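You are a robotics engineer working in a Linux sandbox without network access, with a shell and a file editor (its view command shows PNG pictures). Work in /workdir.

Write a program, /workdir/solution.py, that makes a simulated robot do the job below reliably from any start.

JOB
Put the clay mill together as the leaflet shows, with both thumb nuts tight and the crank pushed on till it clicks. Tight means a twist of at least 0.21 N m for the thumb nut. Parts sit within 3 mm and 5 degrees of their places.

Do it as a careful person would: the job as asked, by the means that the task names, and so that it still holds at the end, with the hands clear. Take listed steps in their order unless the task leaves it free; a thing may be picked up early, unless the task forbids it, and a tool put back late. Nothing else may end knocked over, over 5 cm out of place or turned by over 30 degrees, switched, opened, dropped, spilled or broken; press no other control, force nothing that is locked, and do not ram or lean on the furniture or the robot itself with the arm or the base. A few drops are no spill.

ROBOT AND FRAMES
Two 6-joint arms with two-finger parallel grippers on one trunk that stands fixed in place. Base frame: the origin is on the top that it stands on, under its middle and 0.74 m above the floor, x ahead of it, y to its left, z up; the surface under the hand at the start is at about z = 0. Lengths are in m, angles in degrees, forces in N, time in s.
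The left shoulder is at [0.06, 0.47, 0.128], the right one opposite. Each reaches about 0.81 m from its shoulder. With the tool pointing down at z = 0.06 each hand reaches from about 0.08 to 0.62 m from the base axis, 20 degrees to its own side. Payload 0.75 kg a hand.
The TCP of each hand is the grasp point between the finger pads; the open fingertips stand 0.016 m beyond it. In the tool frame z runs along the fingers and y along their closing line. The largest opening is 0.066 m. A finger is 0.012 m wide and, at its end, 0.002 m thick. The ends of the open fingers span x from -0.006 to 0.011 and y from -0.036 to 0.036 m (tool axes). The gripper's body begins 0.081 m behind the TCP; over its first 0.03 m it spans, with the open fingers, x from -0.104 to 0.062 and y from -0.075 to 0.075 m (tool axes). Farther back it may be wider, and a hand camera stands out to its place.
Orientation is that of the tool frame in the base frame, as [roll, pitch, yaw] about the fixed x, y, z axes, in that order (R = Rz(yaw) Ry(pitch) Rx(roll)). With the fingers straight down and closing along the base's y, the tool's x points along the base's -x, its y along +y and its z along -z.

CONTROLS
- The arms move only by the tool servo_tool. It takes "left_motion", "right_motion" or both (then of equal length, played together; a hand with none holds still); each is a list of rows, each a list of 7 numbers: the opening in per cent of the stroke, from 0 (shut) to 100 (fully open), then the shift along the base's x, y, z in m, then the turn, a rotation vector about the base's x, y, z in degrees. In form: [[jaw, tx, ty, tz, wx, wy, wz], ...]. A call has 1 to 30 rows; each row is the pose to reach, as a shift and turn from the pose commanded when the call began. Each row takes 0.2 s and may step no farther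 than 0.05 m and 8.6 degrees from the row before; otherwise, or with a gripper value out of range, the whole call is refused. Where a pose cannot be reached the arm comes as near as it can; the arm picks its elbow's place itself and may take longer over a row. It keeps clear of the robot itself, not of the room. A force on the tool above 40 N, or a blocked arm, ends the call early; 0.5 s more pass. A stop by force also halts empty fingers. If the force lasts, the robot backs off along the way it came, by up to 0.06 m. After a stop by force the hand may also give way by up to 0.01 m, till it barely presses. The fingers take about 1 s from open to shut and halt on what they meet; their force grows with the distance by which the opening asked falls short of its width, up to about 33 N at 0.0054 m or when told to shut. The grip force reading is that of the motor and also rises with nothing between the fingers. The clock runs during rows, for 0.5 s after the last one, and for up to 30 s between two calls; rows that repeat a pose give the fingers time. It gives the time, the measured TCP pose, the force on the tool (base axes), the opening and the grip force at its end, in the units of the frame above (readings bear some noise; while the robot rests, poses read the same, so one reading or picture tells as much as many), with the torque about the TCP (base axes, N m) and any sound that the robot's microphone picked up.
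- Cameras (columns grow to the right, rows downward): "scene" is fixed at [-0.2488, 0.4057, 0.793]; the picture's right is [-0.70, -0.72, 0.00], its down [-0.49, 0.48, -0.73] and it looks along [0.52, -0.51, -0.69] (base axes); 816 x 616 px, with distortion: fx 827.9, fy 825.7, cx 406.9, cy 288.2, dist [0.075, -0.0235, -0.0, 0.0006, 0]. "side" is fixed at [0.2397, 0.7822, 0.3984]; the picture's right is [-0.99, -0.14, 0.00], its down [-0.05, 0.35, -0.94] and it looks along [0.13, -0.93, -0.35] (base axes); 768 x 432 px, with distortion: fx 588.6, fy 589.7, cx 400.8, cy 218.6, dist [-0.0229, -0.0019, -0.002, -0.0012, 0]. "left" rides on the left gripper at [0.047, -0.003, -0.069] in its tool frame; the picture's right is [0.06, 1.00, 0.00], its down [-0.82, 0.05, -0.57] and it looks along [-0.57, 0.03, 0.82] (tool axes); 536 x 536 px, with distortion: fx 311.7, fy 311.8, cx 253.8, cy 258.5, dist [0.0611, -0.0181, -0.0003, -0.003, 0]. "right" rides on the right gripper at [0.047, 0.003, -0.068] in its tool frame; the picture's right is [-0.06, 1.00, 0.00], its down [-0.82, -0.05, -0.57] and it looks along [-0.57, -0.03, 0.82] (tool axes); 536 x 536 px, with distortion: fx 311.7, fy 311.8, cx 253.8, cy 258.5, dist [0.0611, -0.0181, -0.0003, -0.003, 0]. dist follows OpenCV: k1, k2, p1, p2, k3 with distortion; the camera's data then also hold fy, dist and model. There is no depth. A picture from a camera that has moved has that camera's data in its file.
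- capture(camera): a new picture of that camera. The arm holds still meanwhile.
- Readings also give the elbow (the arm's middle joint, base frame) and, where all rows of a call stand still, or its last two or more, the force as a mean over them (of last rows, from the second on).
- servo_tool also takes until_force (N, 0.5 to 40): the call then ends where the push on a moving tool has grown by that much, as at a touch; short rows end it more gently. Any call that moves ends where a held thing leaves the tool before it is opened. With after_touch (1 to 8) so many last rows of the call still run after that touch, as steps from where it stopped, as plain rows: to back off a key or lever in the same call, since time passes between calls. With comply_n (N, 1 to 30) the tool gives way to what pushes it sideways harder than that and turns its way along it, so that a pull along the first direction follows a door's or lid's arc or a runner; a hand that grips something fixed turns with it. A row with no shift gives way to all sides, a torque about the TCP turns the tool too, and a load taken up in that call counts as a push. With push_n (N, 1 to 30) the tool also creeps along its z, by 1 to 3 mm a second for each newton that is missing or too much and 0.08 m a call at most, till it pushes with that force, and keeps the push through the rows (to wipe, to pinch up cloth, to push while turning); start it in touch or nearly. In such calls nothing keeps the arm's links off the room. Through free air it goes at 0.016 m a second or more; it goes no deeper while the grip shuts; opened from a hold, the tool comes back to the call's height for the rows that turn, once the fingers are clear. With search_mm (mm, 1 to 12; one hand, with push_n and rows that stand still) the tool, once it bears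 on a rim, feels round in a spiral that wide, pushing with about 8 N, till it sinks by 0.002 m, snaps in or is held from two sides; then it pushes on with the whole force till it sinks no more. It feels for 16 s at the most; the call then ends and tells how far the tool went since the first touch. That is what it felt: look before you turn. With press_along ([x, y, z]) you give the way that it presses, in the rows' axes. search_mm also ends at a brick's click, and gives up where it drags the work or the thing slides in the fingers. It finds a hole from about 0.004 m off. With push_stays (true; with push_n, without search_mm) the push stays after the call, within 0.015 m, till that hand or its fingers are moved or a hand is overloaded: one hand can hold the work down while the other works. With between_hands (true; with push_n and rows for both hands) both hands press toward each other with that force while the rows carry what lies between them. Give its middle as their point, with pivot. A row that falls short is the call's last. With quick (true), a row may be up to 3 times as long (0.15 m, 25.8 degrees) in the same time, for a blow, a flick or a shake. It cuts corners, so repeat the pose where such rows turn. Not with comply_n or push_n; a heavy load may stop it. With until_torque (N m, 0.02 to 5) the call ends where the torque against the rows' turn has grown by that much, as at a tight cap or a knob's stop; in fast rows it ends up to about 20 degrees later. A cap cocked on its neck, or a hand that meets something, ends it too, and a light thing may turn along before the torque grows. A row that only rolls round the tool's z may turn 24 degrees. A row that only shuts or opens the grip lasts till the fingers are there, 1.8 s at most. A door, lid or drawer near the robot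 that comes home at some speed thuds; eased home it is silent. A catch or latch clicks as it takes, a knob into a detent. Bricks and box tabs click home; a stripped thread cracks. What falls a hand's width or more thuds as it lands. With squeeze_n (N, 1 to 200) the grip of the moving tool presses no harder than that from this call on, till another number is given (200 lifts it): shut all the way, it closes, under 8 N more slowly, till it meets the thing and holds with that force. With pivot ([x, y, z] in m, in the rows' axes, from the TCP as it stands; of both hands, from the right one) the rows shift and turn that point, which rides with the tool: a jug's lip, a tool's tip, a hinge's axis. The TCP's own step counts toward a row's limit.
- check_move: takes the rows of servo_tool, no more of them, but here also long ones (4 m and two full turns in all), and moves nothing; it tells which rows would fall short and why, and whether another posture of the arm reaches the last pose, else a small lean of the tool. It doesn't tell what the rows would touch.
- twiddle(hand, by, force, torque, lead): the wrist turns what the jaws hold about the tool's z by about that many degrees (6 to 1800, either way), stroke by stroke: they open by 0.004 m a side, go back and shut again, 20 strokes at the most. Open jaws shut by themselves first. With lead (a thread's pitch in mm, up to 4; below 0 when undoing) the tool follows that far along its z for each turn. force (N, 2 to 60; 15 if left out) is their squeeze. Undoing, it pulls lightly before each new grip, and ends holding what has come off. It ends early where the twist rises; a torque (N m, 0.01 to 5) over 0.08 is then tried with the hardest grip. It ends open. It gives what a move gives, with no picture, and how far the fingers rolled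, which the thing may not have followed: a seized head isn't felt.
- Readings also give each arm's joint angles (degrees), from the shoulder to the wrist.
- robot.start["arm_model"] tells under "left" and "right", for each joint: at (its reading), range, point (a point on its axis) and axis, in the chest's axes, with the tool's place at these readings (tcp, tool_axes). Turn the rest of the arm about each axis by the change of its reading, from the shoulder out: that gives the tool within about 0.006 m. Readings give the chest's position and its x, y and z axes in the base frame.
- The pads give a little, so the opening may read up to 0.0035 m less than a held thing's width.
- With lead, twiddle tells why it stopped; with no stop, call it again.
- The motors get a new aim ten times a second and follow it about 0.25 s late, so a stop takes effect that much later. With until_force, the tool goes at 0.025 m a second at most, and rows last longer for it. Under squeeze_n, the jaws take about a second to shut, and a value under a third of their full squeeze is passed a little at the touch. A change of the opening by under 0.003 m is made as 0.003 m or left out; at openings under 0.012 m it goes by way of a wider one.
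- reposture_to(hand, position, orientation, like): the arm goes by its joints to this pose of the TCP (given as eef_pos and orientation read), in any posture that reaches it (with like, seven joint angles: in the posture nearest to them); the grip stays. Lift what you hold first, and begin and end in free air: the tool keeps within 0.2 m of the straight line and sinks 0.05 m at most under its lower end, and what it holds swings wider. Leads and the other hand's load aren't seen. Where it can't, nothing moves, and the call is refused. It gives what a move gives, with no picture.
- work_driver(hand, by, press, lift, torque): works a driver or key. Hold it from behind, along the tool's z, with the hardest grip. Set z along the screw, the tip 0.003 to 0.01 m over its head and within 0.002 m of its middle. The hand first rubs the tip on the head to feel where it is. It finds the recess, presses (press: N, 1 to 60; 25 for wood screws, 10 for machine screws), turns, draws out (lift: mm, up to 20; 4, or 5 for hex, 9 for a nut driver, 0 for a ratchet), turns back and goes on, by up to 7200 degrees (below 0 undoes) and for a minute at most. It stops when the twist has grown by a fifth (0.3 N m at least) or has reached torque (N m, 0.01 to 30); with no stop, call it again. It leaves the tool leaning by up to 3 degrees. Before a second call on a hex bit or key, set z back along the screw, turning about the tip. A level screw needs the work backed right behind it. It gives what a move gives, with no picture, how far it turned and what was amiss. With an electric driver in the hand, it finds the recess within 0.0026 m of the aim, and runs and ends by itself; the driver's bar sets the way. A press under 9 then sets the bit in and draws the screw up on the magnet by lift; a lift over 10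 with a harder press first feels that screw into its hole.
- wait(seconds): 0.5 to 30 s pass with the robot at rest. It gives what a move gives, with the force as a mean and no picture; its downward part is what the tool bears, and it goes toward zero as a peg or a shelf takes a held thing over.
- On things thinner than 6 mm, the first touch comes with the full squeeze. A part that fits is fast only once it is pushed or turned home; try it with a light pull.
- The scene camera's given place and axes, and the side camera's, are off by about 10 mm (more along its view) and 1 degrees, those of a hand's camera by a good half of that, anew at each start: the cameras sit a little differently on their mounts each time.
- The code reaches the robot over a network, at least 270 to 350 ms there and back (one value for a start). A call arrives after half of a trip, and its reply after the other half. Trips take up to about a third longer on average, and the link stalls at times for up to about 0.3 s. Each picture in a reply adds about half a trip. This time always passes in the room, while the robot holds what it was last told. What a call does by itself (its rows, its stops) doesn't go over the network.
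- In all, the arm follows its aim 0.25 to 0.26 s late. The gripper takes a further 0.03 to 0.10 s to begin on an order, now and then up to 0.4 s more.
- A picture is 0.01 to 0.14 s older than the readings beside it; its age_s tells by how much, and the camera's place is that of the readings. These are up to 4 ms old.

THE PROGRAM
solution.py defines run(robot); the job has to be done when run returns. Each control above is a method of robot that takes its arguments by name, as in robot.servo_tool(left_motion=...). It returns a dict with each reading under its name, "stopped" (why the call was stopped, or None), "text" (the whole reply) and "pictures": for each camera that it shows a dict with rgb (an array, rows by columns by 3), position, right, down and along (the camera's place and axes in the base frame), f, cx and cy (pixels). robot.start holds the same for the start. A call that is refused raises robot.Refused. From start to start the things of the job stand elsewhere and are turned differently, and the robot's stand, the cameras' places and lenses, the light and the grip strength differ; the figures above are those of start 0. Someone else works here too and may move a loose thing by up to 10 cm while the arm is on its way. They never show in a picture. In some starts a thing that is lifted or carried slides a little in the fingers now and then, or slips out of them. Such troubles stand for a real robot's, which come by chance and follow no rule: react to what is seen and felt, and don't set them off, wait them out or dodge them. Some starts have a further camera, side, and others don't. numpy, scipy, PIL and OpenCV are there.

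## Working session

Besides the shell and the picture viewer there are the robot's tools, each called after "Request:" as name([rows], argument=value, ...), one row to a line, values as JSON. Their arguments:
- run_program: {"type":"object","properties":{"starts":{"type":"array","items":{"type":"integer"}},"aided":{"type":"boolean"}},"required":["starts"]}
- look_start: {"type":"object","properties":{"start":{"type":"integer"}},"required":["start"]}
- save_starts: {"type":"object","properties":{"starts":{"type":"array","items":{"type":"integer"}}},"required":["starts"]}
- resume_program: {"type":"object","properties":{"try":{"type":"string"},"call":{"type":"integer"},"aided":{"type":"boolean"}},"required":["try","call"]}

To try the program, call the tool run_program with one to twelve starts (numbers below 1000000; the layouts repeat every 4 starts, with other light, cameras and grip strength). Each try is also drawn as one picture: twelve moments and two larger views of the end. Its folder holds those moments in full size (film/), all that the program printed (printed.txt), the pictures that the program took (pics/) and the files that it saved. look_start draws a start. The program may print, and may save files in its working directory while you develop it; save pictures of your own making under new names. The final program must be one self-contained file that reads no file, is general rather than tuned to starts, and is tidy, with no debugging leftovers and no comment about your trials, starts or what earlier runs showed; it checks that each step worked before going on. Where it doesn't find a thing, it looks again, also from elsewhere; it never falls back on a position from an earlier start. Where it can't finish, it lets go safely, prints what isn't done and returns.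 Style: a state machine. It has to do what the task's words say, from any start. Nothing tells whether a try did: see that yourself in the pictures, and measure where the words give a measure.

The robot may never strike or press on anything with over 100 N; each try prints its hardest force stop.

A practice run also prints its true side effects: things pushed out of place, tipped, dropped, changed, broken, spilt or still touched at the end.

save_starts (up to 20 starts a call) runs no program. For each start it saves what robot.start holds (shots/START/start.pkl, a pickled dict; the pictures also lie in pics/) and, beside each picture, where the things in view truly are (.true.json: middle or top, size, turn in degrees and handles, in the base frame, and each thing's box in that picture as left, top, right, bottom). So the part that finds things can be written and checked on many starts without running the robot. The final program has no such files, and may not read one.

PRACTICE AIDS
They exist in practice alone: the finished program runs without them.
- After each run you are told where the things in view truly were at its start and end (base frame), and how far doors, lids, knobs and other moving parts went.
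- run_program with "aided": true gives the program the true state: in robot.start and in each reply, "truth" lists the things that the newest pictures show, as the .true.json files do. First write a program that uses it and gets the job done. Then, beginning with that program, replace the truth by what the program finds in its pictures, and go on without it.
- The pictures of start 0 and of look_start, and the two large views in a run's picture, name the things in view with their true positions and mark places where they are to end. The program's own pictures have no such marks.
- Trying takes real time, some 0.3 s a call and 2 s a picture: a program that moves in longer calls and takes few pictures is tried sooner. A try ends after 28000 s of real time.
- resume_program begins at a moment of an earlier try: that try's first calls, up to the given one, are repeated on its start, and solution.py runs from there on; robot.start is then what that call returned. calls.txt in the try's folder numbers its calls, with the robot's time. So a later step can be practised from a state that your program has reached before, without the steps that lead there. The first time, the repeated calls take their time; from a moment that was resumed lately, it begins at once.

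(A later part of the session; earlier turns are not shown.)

Request:
run_program(starts=[1], aided=true)

```text
start 1: the program ran to its end; ended at 976 s after 339 calls; force stops 1, the hardest at 48 N; side effects: none; picture: runs/010_start1/film.png
truly, at the start (base frame, m): brass bearing middle [0.15, 0.116, 0.011], turned -64.0 degrees; middle bearing middle [0.221, 0.222, 0.019], turned -113.0 degrees; top bearing middle [0.286, 0.373, 0.016], turned -80.0 degrees; bridge bar middle [0.412, 0.182, 0.006], turned -65.0 degrees; brass bearing middle [0.279, 0.148, 0.011], turned -116.0 degrees; middle bearing middle [0.296, 0.226, 0.019], turned -101.0 degrees; top bearing middle [0.226, 0.311, 0.016], turned -86.0 degrees; bridge bar middle [0.379, 0.242, 0.006], turned -78.0 degrees; drive roller middle [0.199, -0.317, 0.026], turned -14.0 degrees; top roller middle [0.281, -0.327, 0.026], turned 166.0 degrees; feed guide middle [0.447, -0.34, 0.009], turned -85.0 degrees; thumb nut middle [0.345, 0.298, 0.007], turned -67.0 degrees; thumb nut middle [0.432, 0.317, 0.007], turned -96.0 degrees; crank middle [0.436, -0.129, 0.01], turned -12.0 degrees; roller rest middle [0.241, -0.317, 0.014], turned -104.0 degrees; header sign middle [0.225, -0.695, 0.044], turned 0.0 degrees
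truly, at the end (base frame, m): brass bearing middle [0.28, 0.072, 0.061], turned -90.0 degrees; middle bearing middle [0.221, 0.222, 0.019], turned -113.0 degrees; top bearing middle [0.286, 0.373, 0.016], turned -80.0 degrees; bridge bar middle [0.279, 0.072, 0.149], turned -90.0 degrees; brass bearing middle [0.279, 0.148, 0.011], turned -116.0 degrees; middle bearing middle [0.296, 0.226, 0.019], turned -101.0 degrees; top bearing middle [0.226, 0.311, 0.016], turned -86.0 degrees; bridge bar middle [0.379, 0.242, 0.006], turned -78.0 degrees; drive roller middle [0.199, -0.317, 0.026], turned -14.0 degrees; top roller middle [0.281, -0.327, 0.026], turned 166.0 degrees; feed guide middle [0.447, -0.34, 0.009], turned -85.0 degrees; thumb nut middle [0.258, 0.072, 0.167], turned -110.0 degrees; thumb nut middle [0.432, 0.317, 0.007], turned -96.0 degrees; crank middle [0.436, -0.129, 0.01], turned -12.0 degrees; roller rest middle [0.241, -0.317, 0.014], turned -104.0 degrees; header sign middle [0.225, -0.695, 0.044], turned 0.0 degrees
0.39 -0.26] [ 1.9 -2.9  6.9] [ 3.1  -0.16 17.32]
-6 [ 0.57 -0.56 -1.66 -0.23 -0.19 -0.04] [ 1.1 -1.1  0.9]
-12 [  0.01   0.5  -13.26  -0.13  -0.09  -0.02] [ 1.  -1.9  1.5]
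-18 [ -0.3    0.11 -16.15  -0.02   0.01   0.08] [ 1.2 -0.7  1.6]
-24 [  0.06  -0.3  -21.26  -0.02  -0.09  -0.01] [ 0.  -0.9  8.6]
-30 [  0.33  -0.68 -21.51  -0.93  -0.59  -0.13] [-0.2 -0.1 17.5]
pick 316_left 0.83 [342.58 295.87   0.18] -0.00425469065947933
  down [ 0.11 -0.13  3.49 -0.07 -0.06  0.14] [0.6 0.3 2.5]
  down [-1.08  0.47 -1.32 -0.07  0.24 -0.16] [ 0.3  0.  -1.1]
  shut 26.5 [-1.28  0.09 -1.12  0.03  0.14 -0.36] [-1.2  0.9  0.6]
  held 328_left 0.83 0.8 [-1.56  0.07 -0.6  -0.54  3.21 -0.36] 26.5 [ 0.  -0.5 -3.7] [  0.26   0.17   0.35  71.15  15.95 993.9 ]
(0, 0) (0.71, 0.77) [-0.13 -0.05  4.79] -> [ 0.37  0.06 -1.74 -0.43 -0.66 -0.15] [ 2.2 -3.9  7.1] [-1.68 -0.02 18.49]
(-1, 0) (0.68, 0.75) [-0.76  0.18  5.99] -> [-0.34 -0.08 -1.31 -0.15 -0.44  0.49] [ 0.7 -0.3  8.8] [-2.04 -0.1  18.23]
(1, 0) (0.66, 0.79) [ 1.83 -0.22  6.19] -> [ 1.85 -0.18 -0.94 -0.67 -0.26 -0.15] [-0.9  3.   6.3] [-2.66 -0.22 18.09]
(0, 1) (0.69, 0.77) [-0.63  1.07  6.22] -> [-1.52 -1.   -0.12 -0.96 -0.31 -0.62] [ 0.4 -3.1  9.8] [-2.23 -0.21 18.9 ]
(0, -1) (0.7, 0.78) [ 1.11 -0.49  4.87] -> [ 1.09 -0.21 -0.98 -0.42 -0.23 -0.13] [ 2.3 -2.9  2.7] [-2.17 -0.27 18.68]
-2 [ 0.53 -0.9   2.12 -0.42 -0.02 -0.14] [ 1.4 -2.   1.6]
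-6 [ 0.72 -0.07 -1.17 -0.32 -0.33 -0.02] [ 1.4 -1.4  8.9]
      [327 twiddle] None ['fingers rolled: 720.0', 'strokes: 5']
[   1.07    0.72   -7.79   16.1     2.93 -177.23] [-1.4  3.3 -2.1] 65.9 [-0.15, -0.08, -0.01]
      [329 twiddle] the grip shut on nothing ['fingers rolled: 40.0', 'strokes: 1', 'stopped: the grip shut on nothing']
[  0.53  -0.95  -9.76   3.89   0.54 -37.16] [ 0.4 -1.6 -2.1] 28.5 [-0.08, 0.13, -0.01]
      [331 twiddle] the jaws are shut, and hold nothing ['fingers rolled: 0.0', 'strokes: 0', 'stopped: the jaws are shut, and hold nothing']
[  0.5   -0.88  -9.26   3.7    0.63 -36.68] [ 0.3 -2.2  2.3] 28.1 [0.03, 0.16, 0.07]
      [333 twiddle] the jaws are shut, and hold nothing ['fingers rolled: 0.0', 'strokes: 0', 'stopped: the jaws are shut, and hold nothing']
[  0.6   -0.88  -9.26   3.7    0.63 -36.68] [ 0.8 -1.8  1.8] 28.1 [0.0, 0.2, 0.04]
      [335 twiddle] the jaws are shut, and hold nothing ['fingers rolled: 0.0', 'strokes: 0', 'stopped: the jaws are shut, and hold nothing']
[  0.6   -0.88  -9.26   3.7    0.62 -36.78] [ 0.7 -1.3  2. ] 28.1 [0.01, 0.18, 0.05]
```

```bash
cd /workdir; ls; ls runs src; cat runs/010_start1/printed.txt
```

```text
ba.py
cal1.py
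crop.py
dev.py
ex1.py
ex2.py
ex3.py
ex4.py
ex5.py
ex6.py
ex7.py
geo.py
joint.py
lib.py
m1.pkl
m2.pkl
m3.pkl
m4.pkl
m5.pkl
m6.pkl
m8.pkl
meas1.py
meas2.py
meas3.py
meas4.py
meas5.py
meas6.py
meas7.py
meas8.py
meas9.py
mont.py
old_geom.py
pics
pm.py
runs
shots
solution.py
src
start0
t1.pkl
t1.py
t2.pkl
t2.py
t3.pkl
t3.py
v
xlib.py
runs:
002_start0
003_start0
004_start1
005_start2
006_start1
007_start1
008_start0
008_start11
008_start13
008_start2
008_start3
008_start4
008_start6
008_start9
009_start1
010_start1

src:
a_geom.py
b_models.py
c_vision.py
d_arm.py
e_hand.py
8 [274.66 -11.78   0.  ] [0.22 0.15 0.48 0.12 0.17 0.22]
pick 065_left 0.45 [147.88 115.24  -0.47] 26.184339182284063
  down [ 0.27 -2.26 10.76 -1.08 -0.21  0.23] [-0.1  0.   1.8]
  down [ 0.6  -0.17 -0.95  0.04 -0.   -0.07] [ 0.9 -1.5 -1.6]
  shut 26.5 [ 0.6  -0.57 -0.85 -0.09  0.05 -0.07] [ 1.1 -3.8 -0.1]
  held 086_left 0.72 0.9 [ 2.2  -0.18 -1.56  0.11  0.14  0.56] 26.5 [ 0.4  0.3 -5.7] [0.17 0.18 0.19 0.49 0.36 0.19]
(-1, 0) (0.88, 0.87) [-1.32  0.05  8.19] -> [ 0.78 -0.12 -7.44 -0.45 -0.1   0.19] [ 2.3 -2.2  0.7] [ 5.79 -0.01 25.23]
(-2, 0) (0.85, 0.87) [-2.35  0.13  5.45] -> [-1.57 -0.52  0.44 -0.77 -0.75 -0.06] [ 0.5 -0.7  0.7] [ 5.76  0.   24.02]
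(-3, 0) (0.87, 0.89) [-3.01  0.45  5.03] -> [-1.88 -1.5  -0.46 -0.96 -0.71 -0.01] [ 2.5 -3.   9.6] [ 5.75 -0.02 23.96]
(1, 0) (0.89, 0.89) [ 0.23 -0.56  7.36] -> [ 0.64  0.04 -7.91 -0.19 -0.25 -0.02] [ 3.2 -4.9 -0.1] [ 5.75 -0.   23.95]
(2, 0) (0.88, 0.85) [1.36 0.68 3.38] -> [ 3.09 -1.63 -0.68 -0.65 -0.22 -0.03] [ 1.1 -2.1 10.3] [ 5.71 -0.02 24.01]
(0, 1) (0.88, 0.8) [-0.06  1.56  7.03] -> [ 0.13 -0.12 -4.12 -0.61 -0.26 -0.14] [ 1.5 -3.1  0.9] [ 5.73 -0.02 24.  ]
(0, 2) (0.89, 0.9) [-0.08  2.28  7.3 ] -> [ 0.24 -0.15 -7.38 -0.47 -0.5   0.09] [ 1.6 -4.4  1.6] [ 5.77  0.01 23.98]
(0, -1) (0.87, 0.88) [ 0.13 -0.81  4.77] -> [ 1.01 -0.95 -6.41 -0.16 -0.31 -0.11] [ 2.8 -4.5  0. ] [ 5.73  0.06 23.98]
(0, -2) (0.87, 0.87) [-0.6  -1.49  8.42] -> [ 0.21 -2.99 -0.34 -0.71 -0.16 -0.06] [ 0.9 -0.8 13.2] [ 5.77  0.11 23.93]
(0, -3) (0.91, 0.86) [-1.15 -3.45  3.14] -> [ 1.01 -4.18 -0.13 -1.15 -0.54 -0.09] [ 3.1 -4.   9.1] [ 5.84 -0.01 23.92]
-40 [  0.51  -0.74 -36.24  -0.84  -0.45   0.05] [ 1.8 -1.9  1.7]
-65 [  0.08  -0.22 -63.92  -0.14  -0.06  -0.14] [ 1.  -1.9  2.3]
-72 [  0.09  -0.45 -71.34  -0.14  -0.06  -0.13] [ 1.9 -3.3  2.7]
-78 [  0.    -0.68 -78.15  -0.14  -0.06  -0.02] [ 2.3 -4.4  2.2]
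-84 [  0.21  -0.6  -83.17  -0.14  -0.06  -0.02] [ 1.6 -4.1  2.9]
-90 [  0.01  -0.81 -85.47  -0.13  -0.07   0.08] [ 1.5 -2.2 14.1]
-96 [  0.73  -1.48 -85.66  -0.84  -0.56  -0.19] [ 1.5 -1.6 26.9]
      [155 servo_tool] stopped in row 6 (left hand): the force on the tool passed its limit at 48 N (the readings are from after the stop); the commanded pose is now the measured one ['stopped in row 6 (left hand): the force on the tool passed its limit at 48 N (the readings are from after the stop); the commanded pose is now the measured one']
-102 [  1.07  -1.28 -85.47  -0.84  -0.66  -0.19] [-1.   2.1  0.9]
pick 203_left 0.79 [408.54 177.94  -0.81] 24.271610554321015
  down [-0.11  0.84  2.88  0.03 -0.22  0.19] [0.9 0.3 1.9]
  down [-0.82 -0.54 -0.32  0.22 -0.14 -0.1 ] [-3.   2.1 -0.8]
  shut 20.7 [-0.72 -0.64 -0.32  0.22 -0.14 -0.1 ] [-1.3  1.  -0.6]
  held 215_left 0.72 0.85 [-1.14 -0.24 -0.63 -0.32 -0.23 -0.03] 20.7 [ 1.7 -1.4 -3.6] [0.17 0.18 0.28 0.93 0.53 0.1 ]
(0, 0) (0.8, 0.91) [-0.76  1.15  5.57] -> [ 0.51 -1.2  -3.26 -0.67 -0.28 -0.17] [ 2.  -1.6  1.8] [ 2.94 -0.11 17.54]
(-1, 0) (0.75, 0.89) [-1.03  1.72  2.89] -> [ 0.2  -0.84 -3.98 -0.57 -0.01 -0.04] [ 3.1 -4.   2.2] [ 2.98 -0.12 17.47]
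(-2, 0) (0.77, 0.92) [-3.07 -1.33  8.24] -> [-1.27 -0.09  1.1  -0.84 -0.6   0.01] [ 0.5 -1.2 10.1] [ 3.02 -0.14 17.38]
(1, 0) (0.77, 0.92) [0.63 1.05 4.22] -> [ 1.24 -0.93 -0.78 -0.75 -0.54 -0.11] [ 1.4 -3.3  1. ] [ 3.03 -0.16 17.41]
(2, 0) (0.81, 0.93) [2.24 1.11 5.15] -> [ 2.94 -0.09  0.73 -0.69 -0.47  0.13] [ 2.4 -3.7  8.4] [ 2.96 -0.16 17.51]
(0, 1) (0.77, 0.91) [-1.    0.97  3.48] -> [-0.56 -0.07  0.68 -0.76 -0.19 -0.17] [ 1.3 -1.4 10.9] [ 2.98 -0.12 17.46]
(0, 2) (0.79, 0.9) [-0.98  2.2   5.37] -> [ 0.34  0.52 -2.11 -0.42 -0.56  0.25] [ 1.  -2.5  1.4] [ 2.95 -0.16 17.57]
(0, -1) (0.78, 0.9) [-0.74 -1.85  4.2 ] -> [ 1.12 -0.89 -0.11 -0.59 -0.33 -0.46] [ 0.9 -1.3  9.2] [ 3.02 -0.17 17.42]
(0, -2) (0.75, 0.91) [-1.1  -2.42  5.87] -> [-0.87 -3.06  0.11 -0.63 -0.39 -0.26] [ 1.9 -2.9  6.9] [ 3.1  -0.16 17.32]
-6 [ 0.57 -0.56 -1.66 -0.23 -0.19 -0.04] [ 1.1 -1.1  0.9]
-12 [  0.01   0.5  -13.26  -0.13  -0.09  -0.02] [ 1.  -1.9  1.5]
-18 [ -0.3    0.11 -16.15  -0.02   0.01   0.08] [ 1.2 -0.7  1.6]
-24 [  0.06  -0.3  -21.26  -0.02  -0.09  -0.01] [ 0.  -0.9  8.6]
-30 [  0.33  -0.68 -21.51  -0.93  -0.59  -0.13] [-0.2 -0.1 17.5]
pick 316_left 0.83 [342.58 295.87   0.18] -0.00425469065947933
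  down [ 0.11 -0.13  3.49 -0.07 -0.06  0.14] [0.6 0.3 2.5]
  down [-1.08  0.47 -1.32 -0.07  0.24 -0.16] [ 0.3  0.  -1.1]
  shut 26.5 [-1.28  0.09 -1.12  0.03  0.14 -0.36] [-1.2  0.9  0.6]
  held 328_left 0.83 0.8 [-1.56  0.07 -0.6  -0.54  3.21 -0.36] 26.5 [ 0.  -0.5 -3.7] [  0.26   0.17   0.35  71.15  15.95 993.9 ]
(0, 0) (0.71, 0.77) [-0.13 -0.05  4.79] -> [ 0.37  0.06 -1.74 -0.43 -0.66 -0.15] [ 2.2 -3.9  7.1] [-1.68 -0.02 18.49]
(-1, 0) (0.68, 0.75) [-0.76  0.18  5.99] -> [-0.34 -0.08 -1.31 -0.15 -0.44  0.49] [ 0.7 -0.3  8.8] [-2.04 -0.1  18.23]
(1, 0) (0.66, 0.79) [ 1.83 -0.22  6.19] -> [ 1.85 -0.18 -0.94 -0.67 -0.26 -0.15] [-0.9  3.   6.3] [-2.66 -0.22 18.09]
(0, 1) (0.69, 0.77) [-0.63  1.07  6.22] -> [-1.52 -1.   -0.12 -0.96 -0.31 -0.62] [ 0.4 -3.1  9.8] [-2.23 -0.21 18.9 ]
(0, -1) (0.7, 0.78) [ 1.11 -0.49  4.87] -> [ 1.09 -0.21 -0.98 -0.42 -0.23 -0.13] [ 2.3 -2.9  2.7] [-2.17 -0.27 18.68]
-2 [ 0.53 -0.9   2.12 -0.42 -0.02 -0.14] [ 1.4 -2.   1.6]
-6 [ 0.72 -0.07 -1.17 -0.32 -0.33 -0.02] [ 1.4 -1.4  8.9]
      [327 twiddle] None ['fingers rolled: 720.0', 'strokes: 5']
[   1.07    0.72   -7.79   16.1     2.93 -177.23] [-1.4  3.3 -2.1] 65.9 [-0.15, -0.08, -0.01]
      [329 twiddle] the grip shut on nothing ['fingers rolled: 40.0', 'strokes: 1', 'stopped: the grip shut on nothing']
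[  0.53  -0.95  -9.76   3.89   0.54 -37.16] [ 0.4 -1.6 -2.1] 28.5 [-0.08, 0.13, -0.01]
      [331 twiddle] the jaws are shut, and hold nothing ['fingers rolled: 0.0', 'strokes: 0', 'stopped: the jaws are shut, and hold nothing']
[  0.5   -0.88  -9.26   3.7    0.63 -36.68] [ 0.3 -2.2  2.3] 28.1 [0.03, 0.16, 0.07]
      [333 twiddle] the jaws are shut, and hold nothing ['fingers rolled: 0.0', 'strokes: 0', 'stopped: the jaws are shut, and hold nothing']
[  0.6   -0.88  -9.26   3.7    0.63 -36.68] [ 0.8 -1.8  1.8] 28.1 [0.0, 0.2, 0.04]
      [335 twiddle] the jaws are shut, and hold nothing ['fingers rolled: 0.0', 'strokes: 0', 'stopped: the jaws are shut, and hold nothing']
[  0.6   -0.88  -9.26   3.7    0.62 -36.78] [ 0.7 -1.3  2. ] 28.1 [0.01, 0.18, 0.05]
```

```bash
cd /workdir; cat src/a_geom.py src/b_models.py
```

```text
import cv2
import numpy as np
from scipy.optimize import least_squares
from scipy.spatial import ConvexHull
from scipy.spatial.transform import Rotation

cv2.setNumThreads(1)


# ---------------------------------------------------------------------------
# Poses: 4 x 4 matrices, lengths in mm, angles in degrees
# ---------------------------------------------------------------------------

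def turn(vector):
    return Rotation.from_rotvec(np.array(vector, float), degrees=True).as_matrix()


def turn_of(matrix):
    return Rotation.from_matrix(matrix[:3, :3]).as_rotvec(degrees=True)


def pose(place=(0, 0, 0), rotation=None):
    out = np.eye(4)
    out[:3, 3] = place
    if rotation is not None:
        out[:3, :3] = rotation
    return out


def shift(x=0.0, y=0.0, z=0.0):
    return pose((x, y, z))


def spin(x=0.0, y=0.0, z=0.0):
    return pose(rotation=turn((x, y, z)))


def inverse(frame):
    return pose(-frame[:3, :3].T @ frame[:3, 3], frame[:3, :3].T)


def apply(frame, points):
    return np.asarray(points, float) @ frame[:3, :3].T + frame[:3, 3]


def nudged(frame, step):
    """The frame shifted by step[:3] and turned about its origin by step[3:]."""
    return pose(frame[:3, 3] + step[:3], turn(step[3:]) @ frame[:3, :3])


def difference(frame, reference):
    """The step that nudges the reference onto the frame."""
    return np.r_[frame[:3, 3] - reference[:3, 3], turn_of(frame[:3, :3] @ reference[:3, :3].T)]


def between(start, end, stride, swing):
    """Even steps from start (left out) to end, none longer than stride or swing."""
    step = difference(end, start)
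    count = max(1, int(np.ceil(max(length(step[:3]) / stride, length(step[3:]) / swing))))
    return [nudged(start, step * (k + 1) / count) for k in range(count)]


def length(vector):
    return float(np.linalg.norm(vector))


def unit(vectors):
    vectors = np.asarray(vectors, float)
    return vectors / (np.linalg.norm(vectors, axis=-1, keepdims=True) + 1e-12)


def yaw_of(frame):
    return np.degrees(np.arctan2(frame[1, 0], frame[0, 0]))


def wrapped(angle, period=360.0):
    return (angle + period / 2) % period - period / 2


HERE = np.eye(4)
ALONG_Y = spin(x=-90)
DOWN = spin(y=180)


# ---------------------------------------------------------------------------
# Shapes: sampled edges to match in pictures, convex hulls to hide and to avoid
# ---------------------------------------------------------------------------

PAINTS = ["teal", "steel", "brass", "white", "orange", "black", "red", "finger"]
CORNER, FLANK, HOLE = range(3)


class Hull:
    """A convex body given by its corners."""

    def __init__(self, corners, paint, inset):
        self.corners, self.paint, self.inset = np.array(corners, float), paint, inset
        planes = np.unique(ConvexHull(self.corners).equations.round(5), axis=0)
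        self.normals, self.offsets = planes[:, :3], -planes[:, 3]
        self.centre = self.corners.mean(0)
        self.reach = np.linalg.norm(self.corners - self.centre, axis=1).max()


class Shape:
    """A rigid thing as short pieces of edge and as a union of convex hulls."""

    def __init__(self):
        self.rows, self.hulls = [], []

    def edge(self, start, end, face_a, face_b, paint, radius=0.0, kind=CORNER):
        """A straight edge between two faces, rounded by the radius."""
        start, end = np.array(start, float), np.array(end, float)
        span = length(end - start)
        count = max(1, int(round(span)))
        face_a, face_b = unit(face_a), unit(face_b)
        core = -radius * (face_a + face_b) / (1 + face_a @ face_b)
        rest = [*unit(end - start), *face_a, *face_b, radius, span / count, PAINTS.index(paint), kind]
        self.rows += [[*(start + (end - start) * (k + 0.5) / count + core), *rest] for k in range(count)]

    def arc(self, frame, radius, paint, cap, span=(0, 360), hollow=False, rounding=0.0):
        """A rim round the frame's z axis; its flat face looks along cap * z."""
        count = max(6, int(np.radians(span[1] - span[0]) * radius * 1.3))
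        angles = np.radians(np.linspace(span[0], span[1], count + 1))
        points = apply(frame, radius * np.c_[np.cos(angles), np.sin(angles), 0 * angles])
            wall = ((a + b) / 2 - frame[:3, 3]) * (-1 if hollow else 1)
            self.edge(a, b, cap * frame[:3, 2], wall, paint, rounding, HOLE if hollow else CORNER)

    def hull(self, corners, paint, rounding=0.0):
        self.hulls.append(Hull(corners, paint, 0.3 + 0.45 * rounding))

    def block(self, low, high, paint, rounding=0.0):
        """A box without edges to match."""
        xs, ys, zs = zip(low, high)
        self.hull([(x, y, z) for x in xs for y in ys for z in zs], paint, rounding)

    def box(self, low, high, paint, rounding=0.0, foot=True):
        self.block(low, high, paint, rounding)
        (x0, y0, z0), (x1, y1, z1) = np.minimum(low, high), np.maximum(low, high)
        outline = [(x0, y0), (x1, y0), (x1, y1), (x0, y1)]
        walls, up = [(0, -1, 0), (1, 0, 0), (0, 1, 0), (-1, 0, 0)], np.array([0, 0, 1.0])
        for k in range(4):
            a, b = outline[k], outline[(k + 1) % 4]
            a0, b0, a1, b1 = np.array([(*a, z0), (*b, z0), (*a, z1), (*b, z1)], float)
            trim = unit(b1 - a1) * rounding
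            self.edge(a1 + trim, b1 - trim, up, walls[k], paint, rounding)
            self.edge(a0 + up * rounding, a1 - up * rounding, walls[k - 1], walls[k], paint, rounding)
            if foot:
                self.edge(a0 + trim, b0 - trim, -up, walls[k], paint, rounding)

    def rod(self, frame, radius, low, high, paint, rims=(True, True), rounding=0.0):
        """A cylinder round the frame's z axis."""
        ring = [(radius * np.cos(a), radius * np.sin(a)) for a in np.arange(16) * np.pi / 8]
        self.hull(apply(frame, [(*point, z) for point in ring for z in (low, high)]), paint, rounding)
        span = high - low - 2 * rounding
        count = max(1, int(span))
        for z in low + rounding + span * (np.arange(count) + 0.5) / count:
            for side in (1, -1):
                self.rows.append([*apply(frame, (0, 0, z)), *(side * frame[:3, 2]), *[0] * 6,
                                  radius, 1.0, PAINTS.index(paint), FLANK])
        for drawn, z, cap in zip(rims, (low, high), (-1, 1)):
            if drawn:
                self.arc(frame @ shift(z=z), radius, paint, cap, rounding=rounding)

    def finish(self):
        rows = np.array(self.rows, float).reshape(-1, 16)
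        self.core, self.along = rows[:, 0:3], rows[:, 3:6]
        self.face_a, self.face_b = rows[:, 6:9], rows[:, 9:12]
        self.radius, self.span = rows[:, 12], rows[:, 13]
        self.paint, self.kind = rows[:, 14].astype(int), rows[:, 15].astype(int)
        self.rank = (np.arange(len(rows)) * 0.41421356) % 1
        self.corners = np.vstack([hull.corners for hull in self.hulls])
        self.middle = (self.corners.min(0) + self.corners.max(0)) / 2
        self.reach = np.linalg.norm(self.corners - self.middle, axis=1).max()
        return self

    def outline(self, eye):
        """The edge pieces that face the eye: index, point, outward way, and whether it is a contour."""
        sight = unit(eye - self.core)
        front_a = np.sum(self.face_a * sight, 1) > 0
        front_b = np.sum(self.face_b * sight, 1) > 0
        middle = unit(self.face_a + self.face_b)
        across = unit(np.cross(self.along, sight))
        across[np.sum(across * middle, 1) < 0] *= -1
        contour = (front_a != front_b) | (self.kind == FLANK)
        points = self.core + self.radius[:, None] * np.where(contour[:, None], across, middle)
        index = np.flatnonzero(contour | (front_a & front_b))
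        return index, points[index], across[index], contour[index]

    def hides(self, eye, points, grown=0.0):
        """Which points lie behind this shape as seen from the eye."""
        hidden = np.zeros(len(points), bool)
        rays = points - eye
        squares = np.sum(rays * rays, 1)

        def passing(centre, reach):
            nearest = np.clip(rays @ (centre - eye) / squares, 0, 1)
            return np.linalg.norm(eye + rays * nearest[:, None] - centre, axis=1) < reach + grown

        if not passing(self.middle, self.reach).any():
            return hidden
        for hull in self.hulls:
            near = np.flatnonzero(~hidden & passing(hull.centre, hull.reach))
            if len(near):
                rate = rays[near] @ hull.normals.T
                rate[np.abs(rate) < 1e-9] = 1e-9
                share = (hull.offsets - hull.inset + grown - hull.normals @ eye) / rate
                hidden[near] = np.where(rate < 0, share, 0).max(1).clip(0) < np.where(rate > 0, share, 1).min(1).clip(None, 1)
        return hidden

    def gap(self, points, limit):
        """How near the points come to this shape (no more than the limit)."""
        points = points[np.linalg.norm(points - self.middle, axis=1) < self.reach + limit]
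        for hull in self.hulls if len(points) else ():
            near = points[np.linalg.norm(points - hull.centre, axis=1) < hull.reach + limit]
            if len(near):
                limit = min(limit, (near @ hull.normals.T - hull.offsets).max(1).min())
        return limit


# ---------------------------------------------------------------------------
# The mill's parts and the hand. In the frame's axes x leads from the feed side
# through the rollers, y along them away from the crank, z up from the table.
# ---------------------------------------------------------------------------

TOWER_Y, POST_X, POST_TOP, SILL = 82.0, 22.0, 142.9, 50.0
STUD_TOP, PIN_TOP = 164.0, 153.6
PEG_X, PEG_Y, PEG_TOP, PEG_PIN_TOP = -47.0, 42.0, 84.3, 93.1
DRIVE_Z, TOP_Z, SHAFT_END = 72.0, 110.0, -119.0
FINGERTIP = np.array([3.5, 0.0, 16.0])
WIDEST = 65.9


def frame_shape():
    shape = Shape()
    shape.box((-64.7, -94.9, 0), (64.7, 94.9, 12.1), "teal", 2.5)
    for side in (1, -1):
        y = side * TOWER_Y
        shape.block((-30.9, y - 7.8, 12), (30.9, y + 7.8, SILL), "teal", 1.0)
        for end, top in ((-1, STUD_TOP), (1, PIN_TOP)):
            x = end * POST_X
            shape.arc(shift(end * 52, y, 14.6), 4.5, "steel", 1)
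            shape.box((x - 8.9, y - 7.8, SILL), (x + 8.9, y + 7.8, POST_TOP), "teal", 1.0, foot=False)
            shape.rod(shift(x, y), 3.9, POST_TOP, top, "steel", (False, True), 1.0)
            for face in (1, -1):
                corner = (x + end * 8.9, y + face * 7.8)
                shape.edge((*corner, 12), (*corner, SILL), (end, 0, 0), (0, face, 0), "teal", 1.0)
        for face in (1, -1):
            shape.edge((-13, y + face * 7.8, SILL), (13, y + face * 7.8, SILL), (0, 0, 1), (0, face, 0), "teal", 1.0)
        shape.rod(shift(PEG_X, side * PEG_Y), 8.8, 12, PEG_TOP, "teal", (False, True), 0.7)
        shape.rod(shift(PEG_X, side * PEG_Y), 3.0, PEG_TOP, PEG_PIN_TOP, "steel", (False, True), 0.6)
    return shape.finish()


def bearing_shape(paint, height, groove_below, groove_above):
    """An H seen from above: a web between the posts and four flanges beside them."""
    shape = Shape()
    long, wide, web, slot, groove = 17.9, 13.5, 12.6, 8.5, 5.3
    faces = ((0, -1, groove * groove_below), (height, 1, groove * groove_above))
    shape.block((-web, -wide, faces[0][2]), (web, wide, height - faces[1][2]), paint)
    for end in (1, -1):
        shape.block((end * groove if groove_below or groove_above else 0, -wide, 0), (end * web, wide, height), paint)
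        for z, up, radius in faces:
            shape.edge((end * web, -slot, z), (end * web, slot, z), (0, 0, up), (end, 0, 0), paint)
            if radius:
                shape.edge((end * radius, -wide, z), (end * radius, wide, z), (0, 0, up), (-end, 0, 0), paint)
            elif end > 0:
                shape.block((-web, -wide, z), (web, wide, z - up * 8), paint)
        for side in (1, -1):
            x, outer, inner = end * long, side * wide, side * slot
            shape.block((end * 11, inner, 0), (x, outer, height), paint)
            shape.edge((x, outer, 0), (x, outer, height), (end, 0, 0), (0, side, 0), paint)
            shape.edge((x, inner, 0), (x, inner, height), (end, 0, 0), (0, -side, 0), paint)
            for z, up, radius in faces:
                shape.edge((end * radius, outer, z), (x, outer, z), (0, 0, up), (0, side, 0), paint)
                shape.edge((x, inner, z), (x, outer, z), (0, 0, up), (end, 0, 0), paint)
                shape.edge((end * web, inner, z), (x, inner, z), (0, 0, up), (0, -side, 0), paint)
    for side in (1, -1):
        for (z, up, radius), span in zip(faces, ((180, 360), (0, 180))):
            if radius:
                shape.arc(shift(0, side * wide, z) @ ALONG_Y, radius, paint, side, span, hollow=True)
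    return shape.finish()


def bar_shape():
    shape = Shape()
    shape.box((-34, -11, 0), (34, 11, 12), "steel", 0.3)
    for end in (1, -1):
        for z, cap in ((0, -1), (12, 1)):
            shape.arc(shift(end * POST_X, 0, z), 4.2, "steel", cap, hollow=True)
    return shape.finish()


def nut_shape():
    shape = Shape()
    shape.rod(HERE, 14, 0, 14, "black", rounding=1.0)
    for z, cap in ((0, -1), (14, 1)):
        shape.arc(shift(z=z), 4.2, "black", cap, hollow=True)
    return shape.finish()


def roller_shape(paint, driven):
    shape = Shape()
    shape.rod(ALONG_Y, 18, -67, 67, paint, rounding=1.2)
    shape.rod(ALONG_Y, 4.9, 67, 96.8, "steel", (False, True), 0.6)
    shape.rod(ALONG_Y, 4.9, -104 if driven else -96.8, -67, "steel", (True, False), 0.6)
    if driven:
        shape.rod(ALONG_Y, 3.7, SHAFT_END, -104, "steel", (True, False), 0.8)
    return shape.finish()


def guide_shape():
    shape = Shape()
    shape.block((-27, -60, 0), (27, 60, 3), "steel")
    for side in (1, -1):
        shape.box((-27, side * 60, 0), (27, side * 63, 18), "steel")
        shape.arc(shift(0, side * PEG_Y, 3), 3.5, "steel", 1, hollow=True)
        for z, up in ((0, -1), (3, 1)):
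            shape.edge((side * 27, -60, z), (side * 27, 60, z), (0, 0, up), (side, 0, 0), "steel")
    return shape.finish()


def crank_shape():
    """The origin is the mouth of the hub's hole; the arm leads along x, the handle along -y."""
    shape = Shape()
    shape.rod(ALONG_Y, 10, -16, 0, "black", (False, True), 0.5)
    shape.arc(ALONG_Y, 4.0, "black", 1, hollow=True)
    shape.rod(shift(46) @ ALONG_Y, 9.7, -62.3, -24, "red", (True, False), 5.0)
    shape.block((0, -24, -9.8), (46, -16, 9.8), "red", 1.0)
    for x, span in ((0, (90, 270)), (46, (-90, 90))):
        shape.rod(shift(x) @ ALONG_Y, 9.8, -24, -16, "red", (False, False), 1.0)
        for y, face in ((-24, -1), (-16, 1)):
            shape.arc(shift(x, y) @ ALONG_Y, 9.8, "red", face, span, rounding=1.0)
    for y, face in ((-24, -1), (-16, 1)):
        for up in (1, -1):
            shape.edge((0, y, up * 9.8), (46, y, up * 9.8), (0, face, 0), (0, 0, up), "red", 1.0)
    return shape.finish()


def finger_shape(side):
    """One finger of the shut hand, in tool axes."""
    shape = Shape()
    far_tip, near_tip = np.array([-1.7, 0, 16.0]), np.array([8.65, 0, 16.0])
    far_root, near_back = np.array([-23.6, side * 6.0, -44]), np.array([15.9, side * 15.7, -20])
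    shape.edge(far_tip, near_tip, (0, -side, 0), (-0.5, 0, 1), "finger")
    shape.edge(far_tip + 0.05 * (far_root - far_tip), far_root, (0, -side, 0), (-1, side, 0), "finger")
    shape.edge(near_tip + 0.05 * (near_back - near_tip), near_back, (1, -side, 0), (-1, side, 0), "finger")
    blade = [(-15, 16, -20), (15.9, 3, -20), (18, 23, -36), (-26, 27, -50), (-26, 6.5, -50), (21, 6, -50), (21, 27, -50)]
    shape.hull([far_tip, near_tip, *(np.array(blade) * (1, side, 1))], "finger")
    shape.rod(shift(19.5, 0, -41.5) @ ALONG_Y, 10, *sorted((side * 5.5, side * 27)), "finger", (False, False))
    shape.block((-24, side * 6, -70), (22, side * 27, -50), "finger")
    shape.rows = [row for row in shape.rows if row[-1] != FLANK]
    return shape.finish()


def block_shape(low, high):
    shape = Shape()
    shape.block(low, high, "black")
    return shape.finish()


def skin(low, high, step):
    """Points all over a box's faces."""
    axes = [np.linspace(a, b, 2 + int(abs(b - a) / step)) for a, b in zip(low, high)]
    points = np.stack(np.meshgrid(*axes), -1).reshape(-1, 3)
    return points[((points == low) | (points == high)).any(1)]


def finger_skin():
    sections = [(16, -1.7, 8.7, 0, 1.5), (-20, -15, 16, 3, 16), (-34, -20, 27, 5, 24), (-46, -27, 30, 6, 27), (-68, -22, 22, 6, 27)]
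    table = np.array(sections[::-1], float)
    rings = []
    for z in np.linspace(16, -68, 22):
        x0, x1, y0, y1 = [np.interp(z, table[:, 0], table[:, k]) for k in range(1, 5)]
        rings += [(x, y, z) for x in np.linspace(x0, x1, 2 + int((x1 - x0) / 6)) for y in (y0, (y0 + y1) / 2, y1)]
    return np.array(rings)


FRAME = frame_shape()
FINGERS = {side: finger_shape(side) for side in (1, -1)}
FINGER_SKIN = finger_skin()
PALM_SKIN = np.vstack([skin((-21, -75, -92), (21, 75, -69), 7), skin((21, -8, -94), (62, 8, -73), 7),
                       skin((-104, -22, -150), (-50, 22, -104), 11), skin((-32, -30, -190), (32, 30, -92), 16)])


def hand_points(opening):
    """Points all over the hand, in tool axes."""
    finger = FINGER_SKIN + (0, opening / 2, 0)
    return np.vstack([finger, finger * (1, -1, 1), PALM_SKIN])


def fingers_at(tool, opening):
    return [(FINGERS[side], tool @ shift(y=side * opening / 2)) for side in FINGERS]
```

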